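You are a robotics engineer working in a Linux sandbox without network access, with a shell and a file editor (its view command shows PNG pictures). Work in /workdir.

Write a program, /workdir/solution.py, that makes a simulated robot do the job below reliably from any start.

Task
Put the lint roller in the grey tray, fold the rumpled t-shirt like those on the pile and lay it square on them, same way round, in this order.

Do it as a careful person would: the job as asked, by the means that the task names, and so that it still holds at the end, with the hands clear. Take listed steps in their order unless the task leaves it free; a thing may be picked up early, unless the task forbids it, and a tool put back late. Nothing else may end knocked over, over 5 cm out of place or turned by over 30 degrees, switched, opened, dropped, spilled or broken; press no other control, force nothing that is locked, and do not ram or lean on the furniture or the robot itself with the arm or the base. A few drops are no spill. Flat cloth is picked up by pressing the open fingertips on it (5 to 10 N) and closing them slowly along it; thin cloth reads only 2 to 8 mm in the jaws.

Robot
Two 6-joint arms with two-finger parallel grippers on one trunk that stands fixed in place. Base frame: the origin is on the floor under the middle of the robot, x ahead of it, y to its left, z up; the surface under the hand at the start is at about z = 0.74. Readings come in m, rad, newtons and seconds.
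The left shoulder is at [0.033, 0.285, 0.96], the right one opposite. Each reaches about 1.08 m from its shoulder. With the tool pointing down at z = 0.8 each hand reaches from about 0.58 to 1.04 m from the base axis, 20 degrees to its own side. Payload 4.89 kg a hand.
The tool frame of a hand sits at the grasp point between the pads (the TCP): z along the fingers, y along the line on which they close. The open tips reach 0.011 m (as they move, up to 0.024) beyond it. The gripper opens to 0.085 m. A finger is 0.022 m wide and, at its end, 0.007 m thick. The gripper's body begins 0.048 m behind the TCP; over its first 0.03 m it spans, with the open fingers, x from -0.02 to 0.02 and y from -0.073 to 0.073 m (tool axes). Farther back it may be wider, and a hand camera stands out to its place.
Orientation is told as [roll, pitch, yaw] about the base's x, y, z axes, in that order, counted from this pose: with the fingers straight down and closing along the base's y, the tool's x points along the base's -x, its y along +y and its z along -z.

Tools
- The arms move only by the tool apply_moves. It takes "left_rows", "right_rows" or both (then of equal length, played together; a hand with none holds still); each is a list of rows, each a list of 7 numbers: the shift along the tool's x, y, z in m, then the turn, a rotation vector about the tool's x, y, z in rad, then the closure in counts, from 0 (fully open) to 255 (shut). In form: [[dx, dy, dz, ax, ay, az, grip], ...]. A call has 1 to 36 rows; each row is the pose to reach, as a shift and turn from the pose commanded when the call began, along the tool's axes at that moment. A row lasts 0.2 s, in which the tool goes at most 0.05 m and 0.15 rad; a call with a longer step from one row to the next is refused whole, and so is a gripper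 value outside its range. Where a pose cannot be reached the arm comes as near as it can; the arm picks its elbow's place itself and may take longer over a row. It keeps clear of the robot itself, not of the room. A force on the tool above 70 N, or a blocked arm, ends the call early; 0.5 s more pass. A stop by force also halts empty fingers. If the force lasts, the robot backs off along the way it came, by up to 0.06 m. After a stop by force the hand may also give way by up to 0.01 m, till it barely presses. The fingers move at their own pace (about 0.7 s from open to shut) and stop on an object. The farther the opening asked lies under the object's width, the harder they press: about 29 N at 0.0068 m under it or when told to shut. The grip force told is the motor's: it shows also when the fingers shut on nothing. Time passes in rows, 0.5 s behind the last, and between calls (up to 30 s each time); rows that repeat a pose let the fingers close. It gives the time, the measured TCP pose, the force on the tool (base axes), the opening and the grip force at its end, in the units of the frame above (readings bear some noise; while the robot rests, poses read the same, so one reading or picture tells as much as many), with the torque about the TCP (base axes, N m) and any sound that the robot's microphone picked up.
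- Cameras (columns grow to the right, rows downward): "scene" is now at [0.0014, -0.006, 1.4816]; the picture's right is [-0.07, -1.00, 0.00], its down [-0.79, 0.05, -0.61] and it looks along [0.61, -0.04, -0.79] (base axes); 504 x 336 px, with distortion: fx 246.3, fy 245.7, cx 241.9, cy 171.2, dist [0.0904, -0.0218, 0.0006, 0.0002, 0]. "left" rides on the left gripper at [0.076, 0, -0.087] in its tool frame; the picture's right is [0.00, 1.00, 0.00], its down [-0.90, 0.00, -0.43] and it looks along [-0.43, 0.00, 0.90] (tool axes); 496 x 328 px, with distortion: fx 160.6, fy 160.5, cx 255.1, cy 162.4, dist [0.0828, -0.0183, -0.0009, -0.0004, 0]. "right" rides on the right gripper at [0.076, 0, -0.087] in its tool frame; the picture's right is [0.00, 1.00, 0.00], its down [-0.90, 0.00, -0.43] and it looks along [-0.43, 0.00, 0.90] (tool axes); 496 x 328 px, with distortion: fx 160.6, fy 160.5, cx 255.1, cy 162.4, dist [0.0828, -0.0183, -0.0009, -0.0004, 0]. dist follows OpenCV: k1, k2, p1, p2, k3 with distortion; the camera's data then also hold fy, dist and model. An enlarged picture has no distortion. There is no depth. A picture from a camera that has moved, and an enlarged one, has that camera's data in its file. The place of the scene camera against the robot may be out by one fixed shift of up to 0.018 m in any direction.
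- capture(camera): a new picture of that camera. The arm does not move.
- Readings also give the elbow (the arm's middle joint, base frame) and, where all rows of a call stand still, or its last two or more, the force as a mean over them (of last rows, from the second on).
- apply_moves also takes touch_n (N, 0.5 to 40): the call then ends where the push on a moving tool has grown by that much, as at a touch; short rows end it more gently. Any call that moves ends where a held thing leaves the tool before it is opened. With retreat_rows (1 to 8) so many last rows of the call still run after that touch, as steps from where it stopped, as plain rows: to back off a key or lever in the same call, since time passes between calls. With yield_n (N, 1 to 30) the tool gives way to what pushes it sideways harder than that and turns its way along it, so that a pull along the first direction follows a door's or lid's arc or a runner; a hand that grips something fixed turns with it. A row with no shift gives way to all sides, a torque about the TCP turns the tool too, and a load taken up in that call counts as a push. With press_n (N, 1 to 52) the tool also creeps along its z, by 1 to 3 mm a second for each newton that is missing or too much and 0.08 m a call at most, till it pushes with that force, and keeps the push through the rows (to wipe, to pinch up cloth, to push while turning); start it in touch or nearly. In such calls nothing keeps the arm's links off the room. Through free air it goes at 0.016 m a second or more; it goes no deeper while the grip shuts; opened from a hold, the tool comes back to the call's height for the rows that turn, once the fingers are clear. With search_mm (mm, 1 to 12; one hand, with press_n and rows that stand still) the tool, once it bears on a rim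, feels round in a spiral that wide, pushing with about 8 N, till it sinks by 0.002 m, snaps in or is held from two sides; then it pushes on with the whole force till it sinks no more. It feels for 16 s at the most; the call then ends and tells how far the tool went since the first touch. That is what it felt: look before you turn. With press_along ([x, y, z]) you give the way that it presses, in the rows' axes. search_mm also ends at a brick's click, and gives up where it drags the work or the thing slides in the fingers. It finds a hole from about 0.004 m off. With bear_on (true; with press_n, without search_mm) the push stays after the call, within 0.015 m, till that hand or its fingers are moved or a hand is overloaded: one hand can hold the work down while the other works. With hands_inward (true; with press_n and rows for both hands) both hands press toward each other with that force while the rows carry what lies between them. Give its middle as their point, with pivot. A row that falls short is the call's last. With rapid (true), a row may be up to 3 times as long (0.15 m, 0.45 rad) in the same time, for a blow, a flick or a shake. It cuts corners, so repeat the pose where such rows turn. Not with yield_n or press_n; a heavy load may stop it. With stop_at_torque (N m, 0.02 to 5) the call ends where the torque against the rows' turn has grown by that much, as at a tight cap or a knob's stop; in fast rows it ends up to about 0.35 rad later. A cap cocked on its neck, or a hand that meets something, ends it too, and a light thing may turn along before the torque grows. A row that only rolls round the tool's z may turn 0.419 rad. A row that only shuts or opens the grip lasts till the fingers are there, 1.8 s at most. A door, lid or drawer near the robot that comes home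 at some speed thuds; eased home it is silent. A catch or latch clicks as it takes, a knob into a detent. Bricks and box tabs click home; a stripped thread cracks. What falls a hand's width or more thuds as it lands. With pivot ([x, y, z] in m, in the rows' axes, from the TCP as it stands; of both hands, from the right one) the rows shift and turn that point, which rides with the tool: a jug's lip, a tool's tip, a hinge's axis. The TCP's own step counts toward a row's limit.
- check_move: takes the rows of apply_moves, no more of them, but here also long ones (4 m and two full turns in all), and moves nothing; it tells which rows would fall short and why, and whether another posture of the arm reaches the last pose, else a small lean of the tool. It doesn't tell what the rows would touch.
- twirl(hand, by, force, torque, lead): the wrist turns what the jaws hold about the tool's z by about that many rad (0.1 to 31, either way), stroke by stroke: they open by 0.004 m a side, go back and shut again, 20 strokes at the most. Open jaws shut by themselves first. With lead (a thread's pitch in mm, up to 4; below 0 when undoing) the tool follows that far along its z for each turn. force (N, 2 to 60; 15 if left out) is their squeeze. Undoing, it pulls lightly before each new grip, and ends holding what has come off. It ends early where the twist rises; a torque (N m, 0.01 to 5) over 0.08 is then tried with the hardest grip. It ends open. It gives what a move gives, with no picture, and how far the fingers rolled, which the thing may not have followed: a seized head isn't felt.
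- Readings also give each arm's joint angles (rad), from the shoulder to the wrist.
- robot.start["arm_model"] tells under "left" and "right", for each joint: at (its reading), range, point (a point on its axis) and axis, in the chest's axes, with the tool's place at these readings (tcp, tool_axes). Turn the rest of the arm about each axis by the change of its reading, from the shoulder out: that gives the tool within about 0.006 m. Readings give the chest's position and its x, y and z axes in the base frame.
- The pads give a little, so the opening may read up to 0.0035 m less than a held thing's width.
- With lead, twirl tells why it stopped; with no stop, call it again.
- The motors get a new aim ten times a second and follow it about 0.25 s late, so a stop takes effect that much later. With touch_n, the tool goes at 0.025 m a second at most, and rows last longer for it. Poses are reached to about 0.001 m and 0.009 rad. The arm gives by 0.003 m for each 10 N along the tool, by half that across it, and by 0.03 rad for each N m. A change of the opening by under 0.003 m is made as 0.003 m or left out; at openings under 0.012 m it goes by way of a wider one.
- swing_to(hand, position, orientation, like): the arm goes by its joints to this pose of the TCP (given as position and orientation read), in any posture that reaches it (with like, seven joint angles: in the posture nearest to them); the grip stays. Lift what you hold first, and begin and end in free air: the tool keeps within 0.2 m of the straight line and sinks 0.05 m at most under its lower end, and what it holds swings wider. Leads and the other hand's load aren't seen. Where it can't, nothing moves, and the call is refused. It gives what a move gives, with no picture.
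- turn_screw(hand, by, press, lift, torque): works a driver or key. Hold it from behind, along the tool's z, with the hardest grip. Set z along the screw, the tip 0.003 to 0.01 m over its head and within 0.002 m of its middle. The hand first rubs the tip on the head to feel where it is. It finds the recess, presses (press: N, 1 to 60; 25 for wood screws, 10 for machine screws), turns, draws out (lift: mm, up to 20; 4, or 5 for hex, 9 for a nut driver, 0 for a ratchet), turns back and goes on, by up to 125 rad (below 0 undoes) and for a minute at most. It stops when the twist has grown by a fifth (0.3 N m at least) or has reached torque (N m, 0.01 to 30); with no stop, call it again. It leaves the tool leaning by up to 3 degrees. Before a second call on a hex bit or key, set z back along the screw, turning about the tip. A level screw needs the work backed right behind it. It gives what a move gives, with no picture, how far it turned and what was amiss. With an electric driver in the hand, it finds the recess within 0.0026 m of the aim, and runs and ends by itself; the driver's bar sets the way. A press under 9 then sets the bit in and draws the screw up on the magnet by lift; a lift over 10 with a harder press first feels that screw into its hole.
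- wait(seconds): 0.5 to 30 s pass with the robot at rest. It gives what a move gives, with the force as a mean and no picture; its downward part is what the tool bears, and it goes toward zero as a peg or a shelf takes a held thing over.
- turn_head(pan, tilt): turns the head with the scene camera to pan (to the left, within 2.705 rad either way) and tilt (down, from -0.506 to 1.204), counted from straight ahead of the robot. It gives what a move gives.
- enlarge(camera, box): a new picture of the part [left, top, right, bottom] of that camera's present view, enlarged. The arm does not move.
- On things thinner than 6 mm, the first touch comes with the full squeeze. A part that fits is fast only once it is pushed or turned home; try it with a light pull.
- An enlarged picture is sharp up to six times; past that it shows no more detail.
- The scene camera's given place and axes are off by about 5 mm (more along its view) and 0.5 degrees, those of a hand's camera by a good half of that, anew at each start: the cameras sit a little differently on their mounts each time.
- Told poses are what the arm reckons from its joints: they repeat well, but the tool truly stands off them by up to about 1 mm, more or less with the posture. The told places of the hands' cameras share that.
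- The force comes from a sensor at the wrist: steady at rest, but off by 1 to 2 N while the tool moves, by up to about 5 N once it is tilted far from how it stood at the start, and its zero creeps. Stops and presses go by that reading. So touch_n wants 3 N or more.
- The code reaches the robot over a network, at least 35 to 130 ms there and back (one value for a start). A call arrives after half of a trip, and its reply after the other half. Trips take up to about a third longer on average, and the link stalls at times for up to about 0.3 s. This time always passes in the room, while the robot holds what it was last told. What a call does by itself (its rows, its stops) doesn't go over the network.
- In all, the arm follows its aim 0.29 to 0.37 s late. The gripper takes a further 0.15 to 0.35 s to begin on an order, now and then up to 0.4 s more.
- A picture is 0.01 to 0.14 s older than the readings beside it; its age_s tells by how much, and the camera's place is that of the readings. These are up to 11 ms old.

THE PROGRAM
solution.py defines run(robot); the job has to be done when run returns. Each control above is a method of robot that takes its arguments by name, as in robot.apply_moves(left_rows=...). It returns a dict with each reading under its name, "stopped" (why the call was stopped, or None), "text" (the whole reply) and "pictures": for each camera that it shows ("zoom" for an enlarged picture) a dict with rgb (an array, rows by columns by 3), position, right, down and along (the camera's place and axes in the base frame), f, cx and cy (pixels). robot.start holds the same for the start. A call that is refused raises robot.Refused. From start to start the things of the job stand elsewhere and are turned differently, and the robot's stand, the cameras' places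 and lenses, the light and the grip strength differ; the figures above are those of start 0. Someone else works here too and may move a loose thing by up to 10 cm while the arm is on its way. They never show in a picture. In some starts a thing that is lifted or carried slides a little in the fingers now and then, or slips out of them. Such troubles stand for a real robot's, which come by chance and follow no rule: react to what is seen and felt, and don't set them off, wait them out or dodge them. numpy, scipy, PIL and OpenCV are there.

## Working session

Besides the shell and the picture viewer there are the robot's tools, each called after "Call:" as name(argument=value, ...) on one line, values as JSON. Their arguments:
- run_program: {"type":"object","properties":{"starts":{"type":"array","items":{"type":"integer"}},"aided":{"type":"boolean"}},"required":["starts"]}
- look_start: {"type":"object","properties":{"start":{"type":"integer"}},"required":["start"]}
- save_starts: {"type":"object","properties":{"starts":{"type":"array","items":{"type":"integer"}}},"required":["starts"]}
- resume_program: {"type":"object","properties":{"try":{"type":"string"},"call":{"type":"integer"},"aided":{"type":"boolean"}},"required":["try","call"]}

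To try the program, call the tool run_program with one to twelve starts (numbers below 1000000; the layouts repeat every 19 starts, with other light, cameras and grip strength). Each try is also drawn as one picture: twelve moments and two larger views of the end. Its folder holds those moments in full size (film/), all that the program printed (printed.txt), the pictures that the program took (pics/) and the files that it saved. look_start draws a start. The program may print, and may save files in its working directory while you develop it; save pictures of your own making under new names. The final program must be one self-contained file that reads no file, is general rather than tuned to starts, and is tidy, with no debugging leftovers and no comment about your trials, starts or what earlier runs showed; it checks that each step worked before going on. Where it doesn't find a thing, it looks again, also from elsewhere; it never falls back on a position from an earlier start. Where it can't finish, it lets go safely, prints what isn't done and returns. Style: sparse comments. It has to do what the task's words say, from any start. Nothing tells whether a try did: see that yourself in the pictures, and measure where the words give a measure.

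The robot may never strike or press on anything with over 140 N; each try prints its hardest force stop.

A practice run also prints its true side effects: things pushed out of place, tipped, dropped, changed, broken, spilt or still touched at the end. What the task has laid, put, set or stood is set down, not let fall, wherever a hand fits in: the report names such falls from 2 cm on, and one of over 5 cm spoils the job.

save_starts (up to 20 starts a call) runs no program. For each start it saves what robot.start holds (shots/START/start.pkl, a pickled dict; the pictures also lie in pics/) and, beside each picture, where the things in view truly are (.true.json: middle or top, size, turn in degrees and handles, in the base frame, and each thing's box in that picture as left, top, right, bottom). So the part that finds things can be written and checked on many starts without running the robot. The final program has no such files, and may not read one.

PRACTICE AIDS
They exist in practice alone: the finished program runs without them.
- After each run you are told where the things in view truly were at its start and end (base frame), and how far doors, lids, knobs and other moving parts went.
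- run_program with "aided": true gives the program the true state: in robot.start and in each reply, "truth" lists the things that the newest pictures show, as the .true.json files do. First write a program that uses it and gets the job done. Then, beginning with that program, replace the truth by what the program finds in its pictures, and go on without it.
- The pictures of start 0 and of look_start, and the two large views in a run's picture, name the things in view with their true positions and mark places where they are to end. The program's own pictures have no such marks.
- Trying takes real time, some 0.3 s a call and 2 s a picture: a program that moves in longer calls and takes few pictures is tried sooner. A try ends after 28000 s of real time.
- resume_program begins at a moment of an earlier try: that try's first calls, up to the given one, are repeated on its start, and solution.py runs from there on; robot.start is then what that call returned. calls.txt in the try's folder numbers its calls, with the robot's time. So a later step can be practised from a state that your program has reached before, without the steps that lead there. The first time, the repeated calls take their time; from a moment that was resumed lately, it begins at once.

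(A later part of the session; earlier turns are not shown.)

View /workdir/v/m.png

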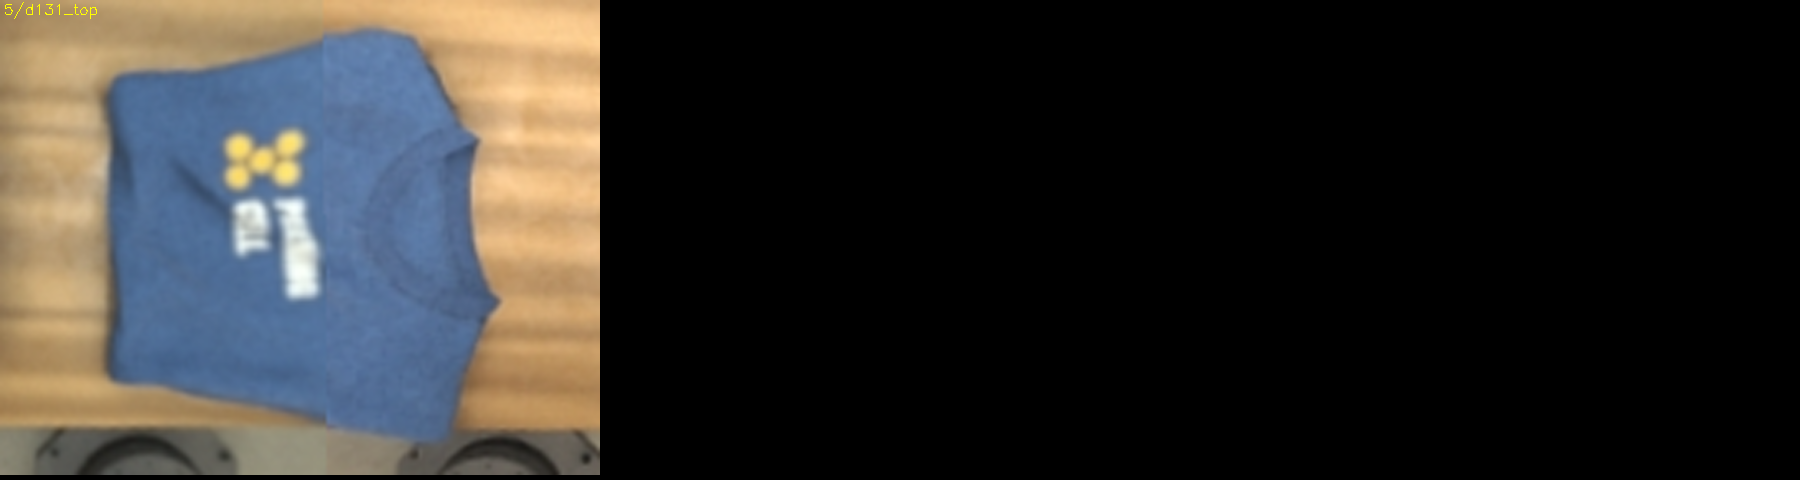

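```bash
cd /workdir && wc -l src/*.py dev/*.py && cat src/g_fold.py
```

```text
   139 src/a_geom.py
   139 src/b_motion.py
   117 src/c_view.py
   277 src/d_find.py
   305 src/e_job.py
   225 src/f_cloth.py
   248 src/g_fold.py
    80 dev/base0.py
     9 dev/build.py
    14 dev/e1.py
     6 dev/e10.py
    19 dev/e2.py
    31 dev/e3.py
     9 dev/e4.py
    62 dev/e5.py
    15 dev/e6.py
    28 dev/e7.py
    26 dev/e8.py
    10 dev/e9.py
    46 dev/fake.py
    78 dev/harness.py
    24 dev/kin.py
    39 dev/lib.py
    14 dev/mont.py
     9 dev/p.py
    22 dev/r0.py
    11 dev/t1.py
    28 dev/t10.py
    17 dev/t11.py
    26 dev/t12.py
    69 dev/t13.py
    24 dev/t14.py
    10 dev/t15.py
    16 dev/t2.py
    17 dev/t3.py
     8 dev/t4.py
    10 dev/t5.py
    28 dev/t6.py
    11 dev/t7.py
    19 dev/t8.py
    19 dev/t9.py
    13 dev/tops.py
    47 dev/x.py
  2364 total


# ---------------------------------------------------------------- the job

class Job(ClothHands):
    def turned_lay(self):
        """On the robot's left, cloth is laid turned to that side, so that the arms need not cross."""
        return float(np.clip(np.mean(self.room()) - 0.12, 0, 0.27))

    def shake_out(self, shirt):
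        """Each lowest point of the hanging shirt is an outer corner: take two in turn and lay it out by them."""
        tip = shirt.sharpest_tip()
        grip = {h: self.at_tip(h, tip, shirt.inward(tip)) for h in HANDS}
        h = 'left' if next(self.stances('left', *grip['left'], self.z, 1.6), None) else 'right'
        self.go(Leg({OTHER[h]: self.rest(OTHER[h])}, FAST))
        self.pinch({h: grip[h]}, 0.0045, play=1.6, heap=True)
        self.take_lowest(h)
        self.put_down(h)
        self.take_lowest(OTHER[h])
        line = self.lay_out(self.centred(0.38, 0.38), self.turned_lay(), 0.8, 0.44, 1.7)
        self.let_go(['right'] if KEEP else HANDS, along(line.yaw))
        return line.place(-0.2, 0)

    def near_side(self, shirt, collar):
        """Which side is toward the robot, its hem corner, and the hands for the hem and the shoulder."""
        side = np.sign(np.sin(collar.yaw))
        ahead, left = collar.local(shirt.outline).T
        corner = shirt.outline[np.argmax(side * left - ahead)]
        if norm(corner - collar.place(-SHIRT_LENGTH, side * SHIRT_WIDTH / 2)) > 0.16:
            return None
        return (side, corner, *HANDS[::-int(side)])

    def turn_over(self, shirt, collar):
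        """Take the near side by hem and shoulder and lay it out as the far side."""
        side, corner, hem, shoulder = self.near_side(shirt, collar)
        inward = -along(collar.yaw + side * 0.48)
        edge = shirt.edge(collar.place(top_edge(0.2), side * 0.2) + 0.06 * inward, -inward)
        grips = {shoulder: self.at_tip(shoulder, edge, inward, 0.02)}
        if not self.hands.holds(hem):
            grips[hem] = self.at_tip(hem, corner, shirt.inward(corner), INSET)
        self.pinch(grips, THIN, play=1.6)
        line = self.lay_out(self.centred(0.36 - 0.04 * side, 0.36 + 0.04 * side), 0.0, 0.58, 0.56, TENSION)
        self.let_go(HANDS, along(line.yaw))
        return line.place(-0.25, 0.03 * side)

    def fold_sides(self, shirt, collar):
        """Lift the shirt by its near fold line and lay it down so that both sides fold under."""
        side, corner, hem, shoulder = self.near_side(shirt, collar)
        width, axis = self.home.width, along(collar.yaw)
        top = shirt.edge(collar.place(-0.12, side * (width / 2 + 0.003)), axis)
        around = shirt.outline[abs(np.linalg.norm(shirt.outline - corner, axis=1) - (SHIRT_WIDTH - width + TAPER) / 2) < 0.004]
        bottom = around[np.argmin(side * collar.local(around)[:, 1])]
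        inward = unit(top - bottom)
        spots = {hem: bottom + 0.03 * inward, shoulder: top - 0.028 * inward}
        yaw = heading(spots['left'] - spots['right']) - np.pi / 2
        self.pinch({h: (spots[h], yaw + INWARD[h]) for h in HANDS}, THIN, span=0.055)

        yaw, length = self.turned_lay(), norm(spots['left'] - spots['right'])
        x = max(self.table[0] + 0.075, 0.47) + 0.31 * np.sin(yaw)
        line = Box((x, self.centred(0.37 - 0.02 * side, 0.37 + 0.02 * side + width * np.sin(yaw))), 0, length - 0.02, yaw)
        self.go(Leg({h: Goal(at(spots[h], self.z + 0.15)) for h in HANDS}))
        self.tauten(line, 0.05, 0.56, FOLD_TENSION, 0.7)
        self.picture('scene') #D
        last = width - 0.275
        skew = -side * TAPER * SKEW
        legs = [self.abreast(line, 0.07 + 2 * last, 0.505), self.abreast(line, 0.29 + 2 * last, 0.285, 0.035),
                self.abreast(line, 0.02, 0.058, 0.035, skew=skew), self.abreast(line, 0, 0.045, 0.02, skew=skew)]
        line.width -= 0.01 * FOLD_TENSION
        self.go(*legs, self.abreast(line, 0, 0.033, 0.02, skew=skew))
        self.check_hold(*HANDS)
        note('line', line.centre, line.width, np.degrees(line.yaw)) #D
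        self.let_go(HANDS, -along(yaw))
        return line.place(0.11, 0.03 * side)

    def strip_fault(self, shirt, strip):
        """What keeps this strip from making a neat package, or None."""
        fold = strip.length / 2 - self.home.length
        run = np.arange(0, min(self.home.length - 0.06, strip.length - self.home.length - 0.02), 0.02)
        upper, lower = shirt.sides(strip, fold + run), shirt.sides(strip, fold - run)
        widths, proud = upper[0] - upper[1], (abs(lower) - abs(upper)).max()
        note('strip', strip.centre, strip.length, np.degrees(strip.yaw), 'upper', upper[:, ::3], 'lower', lower[:, ::3], 'width', widths.min(), widths.mean(), widths.max(), 'proud', proud, 'print', shirt.printed and strip.local(shirt.print_at), 'collar', shirt.collar_left, shirt.miss) #D
        if not shirt.printed:
            return 'its front is not on top'
        if abs(widths.mean() - self.home.width) > 0.05:
            return 'its width is off'
        return None

    def pile_goal(self):
        """The nearest place for the pile at which both hands can lay the shirt on it, and the lean that this needs."""
        pile, (near, *_) = self.home, self.table
        room = max(pile.centre[0] - pile.length / 2 - near - 0.02, 0)
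        slides = [0.0, *np.arange(0.06, self.room()[1] - 0.36 - pile.corners()[:, 1].max(), 0.02)]
        ways = sorted((slide + 2 * abs(pull), slide, pull) for slide in slides
                      for pull in np.minimum(np.linspace(-0.2, 0.2, 5) * slide, room))
        for lean, (_, slide, pull) in itertools.product((0.6, 0.9, 1.2, 1.5), ways):
            goal = Box(pile.centre + (-pull, slide), pile.length, pile.width, pile.yaw)
            if self.within_reach(goal, lean, 0.085):
                return goal, lean
        raise Trouble('the pile is out of reach')

    def within_reach(self, box, lean, clearance):
        hands, line = self.hands, Box(box.centre, 0, box.width - 0.05, box.yaw)
        far, near = self.abreast(line, box.length / 2, 0.42).goals, self.abreast(line, -0.035 - box.length / 2, 0.08).goals
        return (all(hands.arm[h].lean_to_reach(goal.p, goal.R, lean) is not None for h, goal in far.items())
                and hands.clearance({h: (goal.p, goal.R) for h, goal in near.items()}) > clearance)

    def drape(self, target, apart, height, turn, back):
        """Lay the hanging halves from the target's far edge to its near one; the hands end that far short of it."""
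        line, half = Box(target.centre, 0, apart + STRETCH, target.yaw), target.length / 2

        def leg(ahead, up, pace):
            leg = self.abreast(line, ahead, height + up, pace, turn)
            for h, goal in leg.goals.items():
                R = self.hands.arm[h].lean_to_reach(goal.p, goal.R)
                if R is not None:
                    goal.p -= tip_length(SHUT) * (R - goal.R)[:, 2]
            return leg
        self.go(leg(half + 0.005, target.length + 0.045, 0.048), Leg(left=Goal(), rows=2))
        self.check_hold(*HANDS)
        self.picture('scene') #D
        legs = [leg(half + 0.012, target.length + 0.005, 0.03), leg(back - half + 0.02, 0.06, 0.035)]
        line.width = apart
        self.go(*legs, leg(back - half, 0.038, 0.02))
        self.check_hold(*HANDS)

    def halve(self, shirt, strip):
        """Lift the strip across its middle, turn it collar away and lay it down beside the pile's place."""
        fold = strip.length / 2 - self.home.length - LONGER
        left, right = shirt.sides(strip, fold + np.array([-0.02, 0, 0.02])).mean(1)
        line = Box(strip.place(fold, (left + right) / 2), 0, left - right - 0.04, strip.yaw)
        turn = dict.fromkeys(HANDS, -np.sign(strip.yaw) * np.pi / 2)
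        self.pinch({h: (line.place(0, SIDE[h] * line.width / 2), line.yaw + turn[h]) for h in HANDS}, DOUBLE, span=0.055)
        self.go(self.abreast(line, 0, 0.41, turn=turn))

        y = min(max(self.pile_goal()[0].corners()[:, 1].max() + 0.22, 0.0), self.room()[1] - 0.17)
        target = Box((max(self.table[0] + 0.05, 0.49) + self.home.length / 2, y), self.home.length, 0, 0.0)
        way = target.place(target.length / 2, 0) - line.centre
        self.go(*[self.abreast(Box(line.centre + u * u * way, 0, line.width, (1 - u) * line.yaw), 0, 0.41, turn=turn)
                  for u in (0.2, 0.4, 0.6, 0.8)])
        self.drape(target, line.width, 0.0, turn, 0.018)
        note('target', target.centre) #D
        self.let_go(HANDS, (-1, 0))
        return target.centre

    def package_fault(self, shirt, package):
        note('package', package.centre, package.length, package.width, np.degrees(package.yaw), 'proud', shirt.proud(package), 'sides', shirt.sides(package, np.linspace(-0.15, 0.1, 6)), 'print', shirt.printed and package.local(shirt.print_at), 'collar', shirt.collar_left) #D
        if not shirt.printed:
            return 'its front is not on top'
        return None

    def take_package(self, package, z):
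        """Take both corners of the fold edge. Returns the line between the hands and their inset."""
        hands = self.hands
        line = Box(package.place(-package.length / 2, 0), 0, package.width - 0.05, package.yaw)
        if not SCOOP:
            self.pinch({h: (line.place(0.006, SIDE[h] * line.width / 2), line.yaw + INWARD[h]) for h in HANDS}, THICK, z=z)
            return line, 0.018
        lean, span = 0.8, 0.045
        while not all(hands.arm[h].reaches(goal.p, goal.R) for h, goal in self.abreast(line, -0.06, 0.04, lean=lean).goals.items()):
            lean -= 0.05
        note('lean', lean) #D
        R = self.abreast(line, 0, 0, lean=lean).goals['left'].R
        level = z - self.z + fingertip_depth(R, span) - 0.0005

        def leg(ahead, height, opening, pace=0.048):
            leg = self.abreast(line, ahead, height, pace, lean=lean)
            for goal in leg.goals.values():
                goal.opening = opening
            return leg
        self.go(leg(-0.025, level + 0.1, span, FAST))
        self.go(leg(-0.025, level + 0.015, span), leg(-0.022, level, span, 0.006))
        note('scoop', {h: hands.force(h) for h in HANDS}) #D
        self.go(leg(0.013, level, span, 0.01), leg(0.013, level - 0.004, 0.028), leg(0.013, level - 0.008, THICK + 0.003), Leg({h: Goal(opening=THICK) for h in HANDS}))
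        note('scooped', {h: (1000 * hands.gap(h), hands.squeeze(h), hands.force(h)) for h in HANDS}) #D
        self.tighten(HANDS)
        self.go(leg(0.013, level + 0.05, None, 0.02))
        self.tighten(HANDS)
        self.check_hold(*HANDS)
        return line, 0.018

    def lay_on_pile(self, package):
        self.go(Leg(left=self.rest('left'), pace=FAST))
        goal, lean = self.pile_goal()
        note('goal', goal.centre, lean) #D
        for _ in range(6):
            if self.within_reach(self.pile, lean + 0.2, 0.06):
                break
            self.push_pile(goal, self.pile_z)
        else:
            raise Trouble('the pile does not come within reach')
        line, inset = self.take_package(package, self.z)
        height = self.pile_z - self.z
        self.go(self.abreast(line, package.length / 2, height + package.length + 0.045))
        target = Box(self.pile.centre, package.length, package.width, self.pile.yaw)
        self.drape(target, line.width, height, INWARD, inset)
        self.let_go(HANDS, -along(target.yaw))
        self.go(Leg(left=self.rest('left'), pace=FAST))
        under = self.pile
        seen = self.measure_pile(self.pile_z + 0.016)
        note('laid', under.local(self.pile.centre), self.pile.length, self.pile.width, np.degrees(self.pile.yaw - under.yaw), 'proud', seen.proud(under), true_shirt()) #D

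    def fold_shirt(self):
        place = np.array([self.table[0] + 0.2, np.mean(self.room())])
        turns = 0
        for _ in range(STEPS):
            try:
                shirt = self.look(place)
                if shirt is None:
                    raise Trouble('the shirt is not in sight')
                folded = shirt.folded()
                collar = None if folded else shirt.collar()
                near = collar and self.near_side(shirt, collar)
                note('state', folded and (folded.length, folded.width), collar and (collar.centre, np.degrees(collar.yaw), shirt.cover(collar), shirt.miss), near, shirt.printed) #D
                if self.hands.holds('left') and not (near and norm(near[1] - self.hands.p['left'][:2]) < 0.15):
                    self.let_go(['left'], (1, 0))
                elif folded and folded.length < 0.45 and not self.package_fault(shirt, folded):
                    return self.lay_on_pile(folded)
                elif folded and folded.length > 0.55 and not self.strip_fault(shirt, folded):
                    place = self.halve(shirt, folded)
                elif near and shirt.printed and shirt.cover(collar) > 0.75:
                    place = self.fold_sides(shirt, collar)
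                elif near and shirt.cover(collar) > 0.5 and turns < 4:
                    place, turns = self.turn_over(shirt, collar), turns + 1
                else:
                    if self.hands.now['clock'] > LIMIT: raise RuntimeError('late') #D
                    place, turns = self.shake_out(shirt), 0
            except Trouble as trouble:
                print('Trying the shirt again:', trouble)
                note('TROUBLE', trouble) #D
                self.put_all_down()
                self.pile_home(self.pile_z)
        raise Trouble('the shirt is not folded')


def run(robot):
    job = Job(robot)
    job.survey()
    job.feel_pile()
    job.measure_pile(job.pile_z)
    job.home = job.pile
    job.stow_roller()
    tray_home = job.tray.centre.copy()
    job.slide_tray(np.array([tray_home[0], job.table[3] - 0.085]))
    job.fold_shirt()
    job.pile_home(job.pile_z + 0.016)
    job.go(Leg(right=job.rest('right'), pace=FAST))
    job.see_tray()
    job.slide_tray(tray_home)
```

```bash
cd /workdir && cat src/f_cloth.py && cat dev/p.py dev/r0.py dev/e10.py
```

```text
# ---------------------------------------------------------------- handling cloth

INWARD = {'left': -np.pi / 2, 'right': np.pi / 2}
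THIN, DOUBLE, THICK = 0.0034, 0.007, 0.011


class ClothHands(Bench):
    """Ways to take, hang and lay cloth."""

    def stances(self, h, xy, yaw, z, play):
        """Poses whose shut fingertips touch that place, the most upright and least turned first."""
        arm = self.hands.arm[h]
        outward = wrap(heading(xy - arm.base[:2]) - yaw, np.pi)
        turns = np.linspace(0, np.clip(outward, -play, play), 1 + int(min(abs(outward), play) / 0.1))
        for turn, lean in sorted(itertools.product(turns, np.arange(-14, 15) * 0.05), key=lambda t: 2 * abs(t[0]) + abs(t[1])):
            R = tool(yaw + turn, lean)
            p = at(xy - 0.008 * R[:2, 2], z + fingertip_depth(R, SHUT))
            if arm.reaches(p, R) and arm.reaches(p + 0.08 * UP, R):
                yield 2 * abs(turn) + abs(lean), p, R

    def stand(self, grips, z, play):
        """A pose for each grip, such that the arms keep clear of each other."""
        hands = self.hands
        options = [list(itertools.islice(self.stances(h, xy, yaw, z, play), 24)) for h, (xy, yaw) in grips.items()]
        for choice in sorted(itertools.product(*options), key=lambda choice: sum(option[0] for option in choice)):
            poses = {h: option[1:] for h, option in zip(grips, choice)}
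            if all(hands.clearance({h: (poses[h][0] + dz * UP, poses[h][1]) if h in poses else (hands.p[h], hands.R[h])
                                    for h in HANDS}) > 0.003 for dz in (0, 0.08)):
                return poses
        raise Trouble('the shirt cannot be reached there')

    def pinch(self, grips, opening, span=0.05, play=0.3, z=None, heap=False):
        """Press on the cloth and gather it. The jaws stop short of shut: a full squeeze knots the layers."""
        hands = self.hands
        poses = self.stand(grips, self.z if z is None else z, play)
        raised = {h: 0.4 * (opening - THIN) for h in grips}

        def pressing(width, up=0.0):
            rise = tip_length(width) - tip_length(SHUT) + up
            return {h: Goal(p + (rise + raised[h]) * UP, opening=width) for h, (p, _) in poses.items()}
        self.go(Leg({h: Goal(p + (0.17 if heap else 0.08) * UP, R, span) for h, (p, R) in poses.items()}, FAST))
        idle = {h: hands.force(h)[2] for h in grips}
        if heap:
            self.go(Leg(pressing(span, 0.05)))
            self.go(Leg(pressing(span), 0.005), touch_n=9)
            raised = {h: raised[h] + hands.p[h][2] - pressing(span)[h].p[2] for h in grips}
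        else:
            self.go(Leg(pressing(span, 0.02)), Leg(pressing(span), 0.008))
        push = {h: hands.force(h)[2] - idle[h] for h in grips}
        raised = {h: max(raised[h] + 0.00035 * np.clip(push[h] - 7.5, -7, 25), -0.002) for h in grips}
        widths = np.linspace(span, opening, 1 + int(round((span - opening) / 0.009)))[1:]
        self.go(*[Leg(pressing(width)) for width in widths[:-1]], Leg(pressing(opening, 0.0015)),
                Leg(pressing(opening, 0.005)))
        note('pinch', {h: (grips[h][0], push[h], 1000 * raised[h], 1000 * hands.gap(h), hands.squeeze(h), hands.force(h)[2] - idle[h]) for h in grips}) #D
        for lift in (0.012, 0.04):
            self.tighten(grips)
            self.go(Leg({h: Goal(hands.p[h] + lift * UP) for h in grips}, 0.02))
        self.tighten(grips)
        self.check_hold(*grips)

    def tighten(self, which):
        hands = self.hands
        for _ in range(2):
            loose = {h: min(hands.opening[h], hands.gap(h)) - 0.0033 for h in which if hands.squeeze(h) < 5}
            loose = {h: Goal(opening=max(opening, SHUT)) for h, opening in loose.items() if opening > -0.0003}
            if not loose:
                return
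            self.go(Leg(loose))
            note('tightened', {h: (1000 * hands.opening[h], 1000 * hands.gap(h), hands.squeeze(h)) for h in loose}) #D

    def check_hold(self, *which):
        note('hold', {h: (1000 * self.hands.gap(h), self.hands.squeeze(h)) for h in which}) #D
        for h in which:
            if not self.hands.holds(h):
                raise Trouble(f'the {h} hand does not hold the shirt')

    def at_tip(self, h, tip, inward, inset=0.018):
        """A grip just inside a tip of the outline that closes across the tip."""
        middle = 0.5 * INWARD[h]
        return tip + inset * inward, middle + wrap(heading(inward) - middle, np.pi)

    def abreast(self, line, ahead, height, pace=0.048, turn=INWARD, lean=0.0, skew=0.0):
        """Both hands side by side, the line's width apart, at that place along its heading."""
        leaning = rotation(-lean * at(across(along(line.yaw)), 0))
        return Leg({h: Goal(at(line.place(ahead + SIDE[h] * skew, SIDE[h] * line.width / 2), self.z + height),
                            leaning @ tool(line.yaw + turn[h])) for h in HANDS}, pace)

    def tauten(self, line, ahead, height, tension, most):
        """Draw the hands apart till the cloth between them pulls with that force."""
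        hands = self.hands

        def pull():
            return (hands.force('right') - hands.force('left'))[:2] @ across(along(line.yaw)) / 2
        self.go(self.abreast(line, ahead, height))
        self.check_hold(*HANDS)
        slack, felt = pull(), 0.0
        while line.width < most:
            line.width += np.clip((tension - felt) / 90, 0.008, 0.025)
            self.go(self.abreast(line, ahead, height))
            felt = pull() - slack
            note('taut', line.width, felt, hands.squeeze('left'), hands.squeeze('right')) #D
            if felt > tension - 0.3:
                return
        raise Trouble('the shirt does not come taut between the hands')

    def let_go(self, which, way):
        """Open a little and stroke the held edge down flat."""
        p, step = dict(self.hands.p), at(way, 0)
        self.go(Leg({h: Goal(p[h] + 0.012 * step + 0.002 * UP, opening=0.03) for h in which}, rows=3),
                Leg({h: Goal(p[h] + 0.045 * step + 0.004 * UP) for h in which}, 0.02),
                Leg({h: Goal(p[h] + 0.03 * step + 0.1 * UP) for h in which}))

    def room(self):
        """The right and left bounds of the free part of the table."""
        return self.pile.corners()[:, 1].max(), self.tray.corners()[:, 1].min()

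    def centred(self, right, left):
        """The y nearest to the robot's middle that leaves that much room on either side."""
        low, high = self.room()
        return np.clip(0.0, low + right, high - left) if low + right < high - left else (low + right + high - left) / 2

    def see_shirt(self, pictures):
        """The shirt is where every picture that shows a place shows cloth there."""
        grid = self.grid
        free = self.on_table(grid, 0.002) & ~grid.fill(self.pile.corners(0.016)) & ~grid.fill(self.tray.corners())
        tops = [Map(grid, [picture], self.z + 0.006) for picture in pictures]
        cloth = [top.cloth(free) for top in tops]
        mask = np.any(cloth, 0) & ~np.any([top.seen & ~c for top, c in zip(tops, cloth)], 0)
        top = Map(grid, pictures, self.z + 0.006)
        save('top', top.rgb) #D
        note('truth', true_shirt() and (true_shirt()['own_corners'], true_shirt()['neck'], true_shirt()['lies_open'], true_shirt()['top_z'])) #D
        parts = grid.blobs(mask, 0.004)
        return Shirt(top, ndimage.binary_fill_holes(parts[0])) if parts else None

    def look(self, place):
        """The shirt as the free hands' cameras see it from above."""
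        near, far = self.table[:2]
        if self.hands.holds('left'):
            self.go(Leg(right=self.over('right', place + (-0.06, -0.08), 0.45), pace=FAST))
            return self.see_shirt([self.picture('right')])
        for x, y in (place, (near + 0.25, np.mean(self.room())), (near + 0.3, self.room()[0]), (near + 0.3, self.room()[1] - 0.2)):
            goals = {h: self.over(h, (min(x, 0.8), y + 0.21 * SIDE[h]), 0.42) for h in HANDS}
            self.go(Leg({h: Goal(goal.p, tool(INWARD[h]), OPEN) for h, goal in goals.items()}, FAST))
            pictures = [self.picture(h) for h in HANDS]
            seen = find_table(Map(self.grid, pictures, self.z))
            if seen is not None and seen[0] < near:
                self.table = (seen[0], *self.table[1:])
            shirt = self.see_shirt(pictures)
            if shirt is not None:
                return shirt
        raise Trouble('the shirt is not in sight')

    def take_lowest(self, h):
        """Hang the shirt from this hand, trail its lower end on the table and take that with the other."""
        other, hands = OTHER[h], self.hands
        right, left = self.room()
        x = max(self.table[0] + 0.2, 0.55)
        y = max(right + 0.12, -0.12) if h == 'left' else min(max(right + 0.42, 0.1), left - 0.12)
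        while hands.arm[h].lean_to_reach(np.array([x, y, self.z + 0.84]), tool()) is None:
            x, y = x - 0.005, y + 0.02 * SIDE[h]
        self.go(Leg({h: Goal(at(hands.p[h], self.z + 0.3))}),
                Leg({h: Goal((x, y, self.z + 0.84), tool()), other: self.rest(other)}), Leg({h: Goal()}, rows=2))
        self.check_hold(h)
        note('hang', hands.p[h], true_shirt() and (true_shirt()['own_corners'], true_shirt()['neck'])) #D
        self.go(Leg({h: Goal((x, y + 0.44 * SIDE[h], self.z + 0.42)), other: self.over(other, (x + 0.03, y), 0.33)}))
        for attempt in range(3):
            self.check_hold(h)
            shirt = self.see_shirt([self.picture(other)])
            ends = [] if shirt is None else shirt.outline[(hands.p[h][1] - shirt.outline[:, 1]) * SIDE[h] > 0.1]
            if len(ends):
                tip = ends[np.argmax(np.linalg.norm(ends - hands.p[h][:2], axis=1))]
                try:
                    return self.pinch({other: self.at_tip(other, tip, shirt.inward(tip), 0.018 + 0.008 * attempt)}, THIN, play=1.6)
                except Trouble as trouble:
                    print('Trying the lower end again:', trouble)
                    note('TROUBLE', trouble) #D
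            self.go(Leg({other: Goal(hands.p[other] + 0.03 * UP, opening=0.05)}),
                    Leg({h: Goal(hands.p[h] - 0.05 * UP), other: self.over(other, (x + 0.03, y), 0.33)}))
        raise Trouble('the lower end of the shirt could not be taken')

    def put_down(self, h):
        """This hand lays its end down and lets go, while the other holds on."""
        hands = self.hands
        x, y = hands.p[h][0], min(hands.p[OTHER[h]][1] + 0.35 * SIDE[h], self.room()[1] - 0.1)
        self.go(Leg({h: Goal((x, y, self.z + 0.1))}), Leg({h: Goal((x, y, self.z + 0.09), opening=0.05)}, rows=2),
                Leg({h: Goal((x, y + 0.05 * SIDE[h], self.z + 0.25))}))

    def lay_out(self, y, yaw, length, depth, tension):
        """Stretch the shirt between the hands and drag it away from the robot onto the table."""
        hands = self.hands
        near, far = self.table[:2]
        line = Box((min(near + depth + 0.16, far - 0.14), y), 0, length, yaw)
        while any(hands.arm[h].lean_to_reach(goal.p, goal.R, 0.75) is None
                  for h, goal in self.abreast(line, 0.045, 0.045).goals.items()):
            line.centre[0] -= 0.01
        begin = max(-depth - 0.16, (0.33 + length / 2 * abs(np.sin(yaw)) - line.centre[0]) / np.cos(yaw))
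        most, line.width = length + 0.14, length - 0.09
        self.go(Leg({h: Goal(at(hands.p[h], max(hands.p[h][2], self.z + 0.22))) for h in HANDS}))
        self.tauten(line, max(begin, near + 0.08 - line.centre[0]), depth + 0.1, tension, most)
        self.picture('scene') #D
        legs = [self.abreast(line, begin, depth + 0.03), self.abreast(line, -0.14, 0.1), self.abreast(line, 0, 0.055, 0.03)]
        line.width -= 0.01 * tension + 0.01
        self.go(*legs, self.abreast(line, 0, 0.042))
        self.check_hold(*HANDS)
        return line

    def put_all_down(self):
        """Whatever is still held is laid on the free part of the table; the hands end open and raised."""
        hands = self.hands
        holding = [h for h in HANDS if hands.holds(h)]
        right, left = self.room()
        x, y = max(self.table[0] + 0.25, 0.55), self.centred(0.3, 0.2)
        self.go(Leg({h: Goal(hands.p[h] + 0.03 * UP, opening=None if h in holding else 0.05) for h in HANDS}))
        if any(hands.p[h][2] > self.z + 0.16 or hands.p[h][1] < right for h in holding):
            height = max([hands.p[h][2] for h in holding] + [self.z + 0.55])
            apart = 0.12 * (len(holding) - 1)
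            self.go(Leg({h: Goal(at(hands.p[h], max(hands.p[h][2], self.z + 0.3))) for h in HANDS}),
                    Leg({h: Goal((x - 0.05, y + SIDE[h] * apart, height), tool()) if h in holding else self.rest(h) for h in HANDS}),
                    Leg({h: Goal((x + 0.08, y + SIDE[h] * (apart + 0.06), self.z + 0.12)) for h in holding}))
        elif holding:
            self.go(Leg({h: Goal(at(hands.p[h], self.z + 0.045)) for h in holding}))
        self.go(Leg({h: Goal(opening=0.05) for h in HANDS}),
                Leg({h: Goal(at(hands.p[h], max(hands.p[h][2], self.z + 0.25))) for h in HANDS}))
import os, re
START = int(re.search(r'start(\d+)', os.getcwd()).group(1)) if 'start' in os.getcwd() else 0
STEPS, LIMIT = 12, 170
TAPER, SKEW, STRETCH, LONGER = 0.022, 0.6, 0.012, 0.0
KEEP = START not in (0, 5, 6, 12, 7)
INSET = 0.013
TENSION = 2.5
FOLD_TENSION = 4.0 if START % 3 else 3.0
SCOOP = START in (0, 1, 3, 6, 9, 14, 17)
RESUME='014'
STEPS, LIMIT = 12, 1e9
TAPER, SKEW, STRETCH, LONGER, INSET, TENSION, FOLD_TENSION, KEEP, SCOOP = 0.022, 0.6, 0.012, 0.0, 0.013, 2.5, 4.0, False, False
def setup(robot):
    job=Job(robot); robot.skip(job.hands)
    job.table=(0.42,1.17,-0.85,0.45); job.grid=Grid((0.27,-0.88),(1.17,0.48),0.003)
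    job.tray=Box((0.635,0.363),0.3,0.125,0); job.pile=job.home=Box((0.735,-0.629),0.352,0.274,np.radians(-0.363)); job.pile_z=0.778
    return job
def seen_now(job):
    return job.see_shirt([job.picture(h) for h in HANDS])
def grab_strip(job,shirt,longer=0.0):
    strip=shirt.folded(); job.strip_fault(shirt,strip)
    fold = strip.length / 2 - job.home.length - longer
    left, right = shirt.sides(strip, fold + np.array([-0.02, 0, 0.02])).mean(1)
    line = Box(strip.place(fold, (left + right) / 2), 0, left - right - 0.04, strip.yaw)
    turn = dict.fromkeys(HANDS, -np.sign(strip.yaw) * np.pi / 2)
    job.pinch({h: (line.place(0, SIDE[h] * line.width / 2), line.yaw + turn[h]) for h in HANDS}, DOUBLE, span=0.055)
    return line,turn
def report(job,place):
    shirt=job.look(place); p=shirt.folded()
    if p: job.package_fault(shirt,p)
    return shirt,p
def run(robot):
    job=setup(robot); line,turn=grab_strip(job,seen_now(job),-0.008)
    A=lambda ahead,h,pace=0.048: job.abreast(line,ahead,h+0.024,pace,turn)
    job.go(A(0.16,0.2,0.05),A(0.2,0.31,0.07),A(0.1,0.27,0.11),A(-0.02,0.19,0.08),A(-0.2,0.03,0.045),A(-0.22,0.012,0.02))
    job.let_go(HANDS,-along(line.yaw))
    report(job,line.place(-0.05,0))
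```

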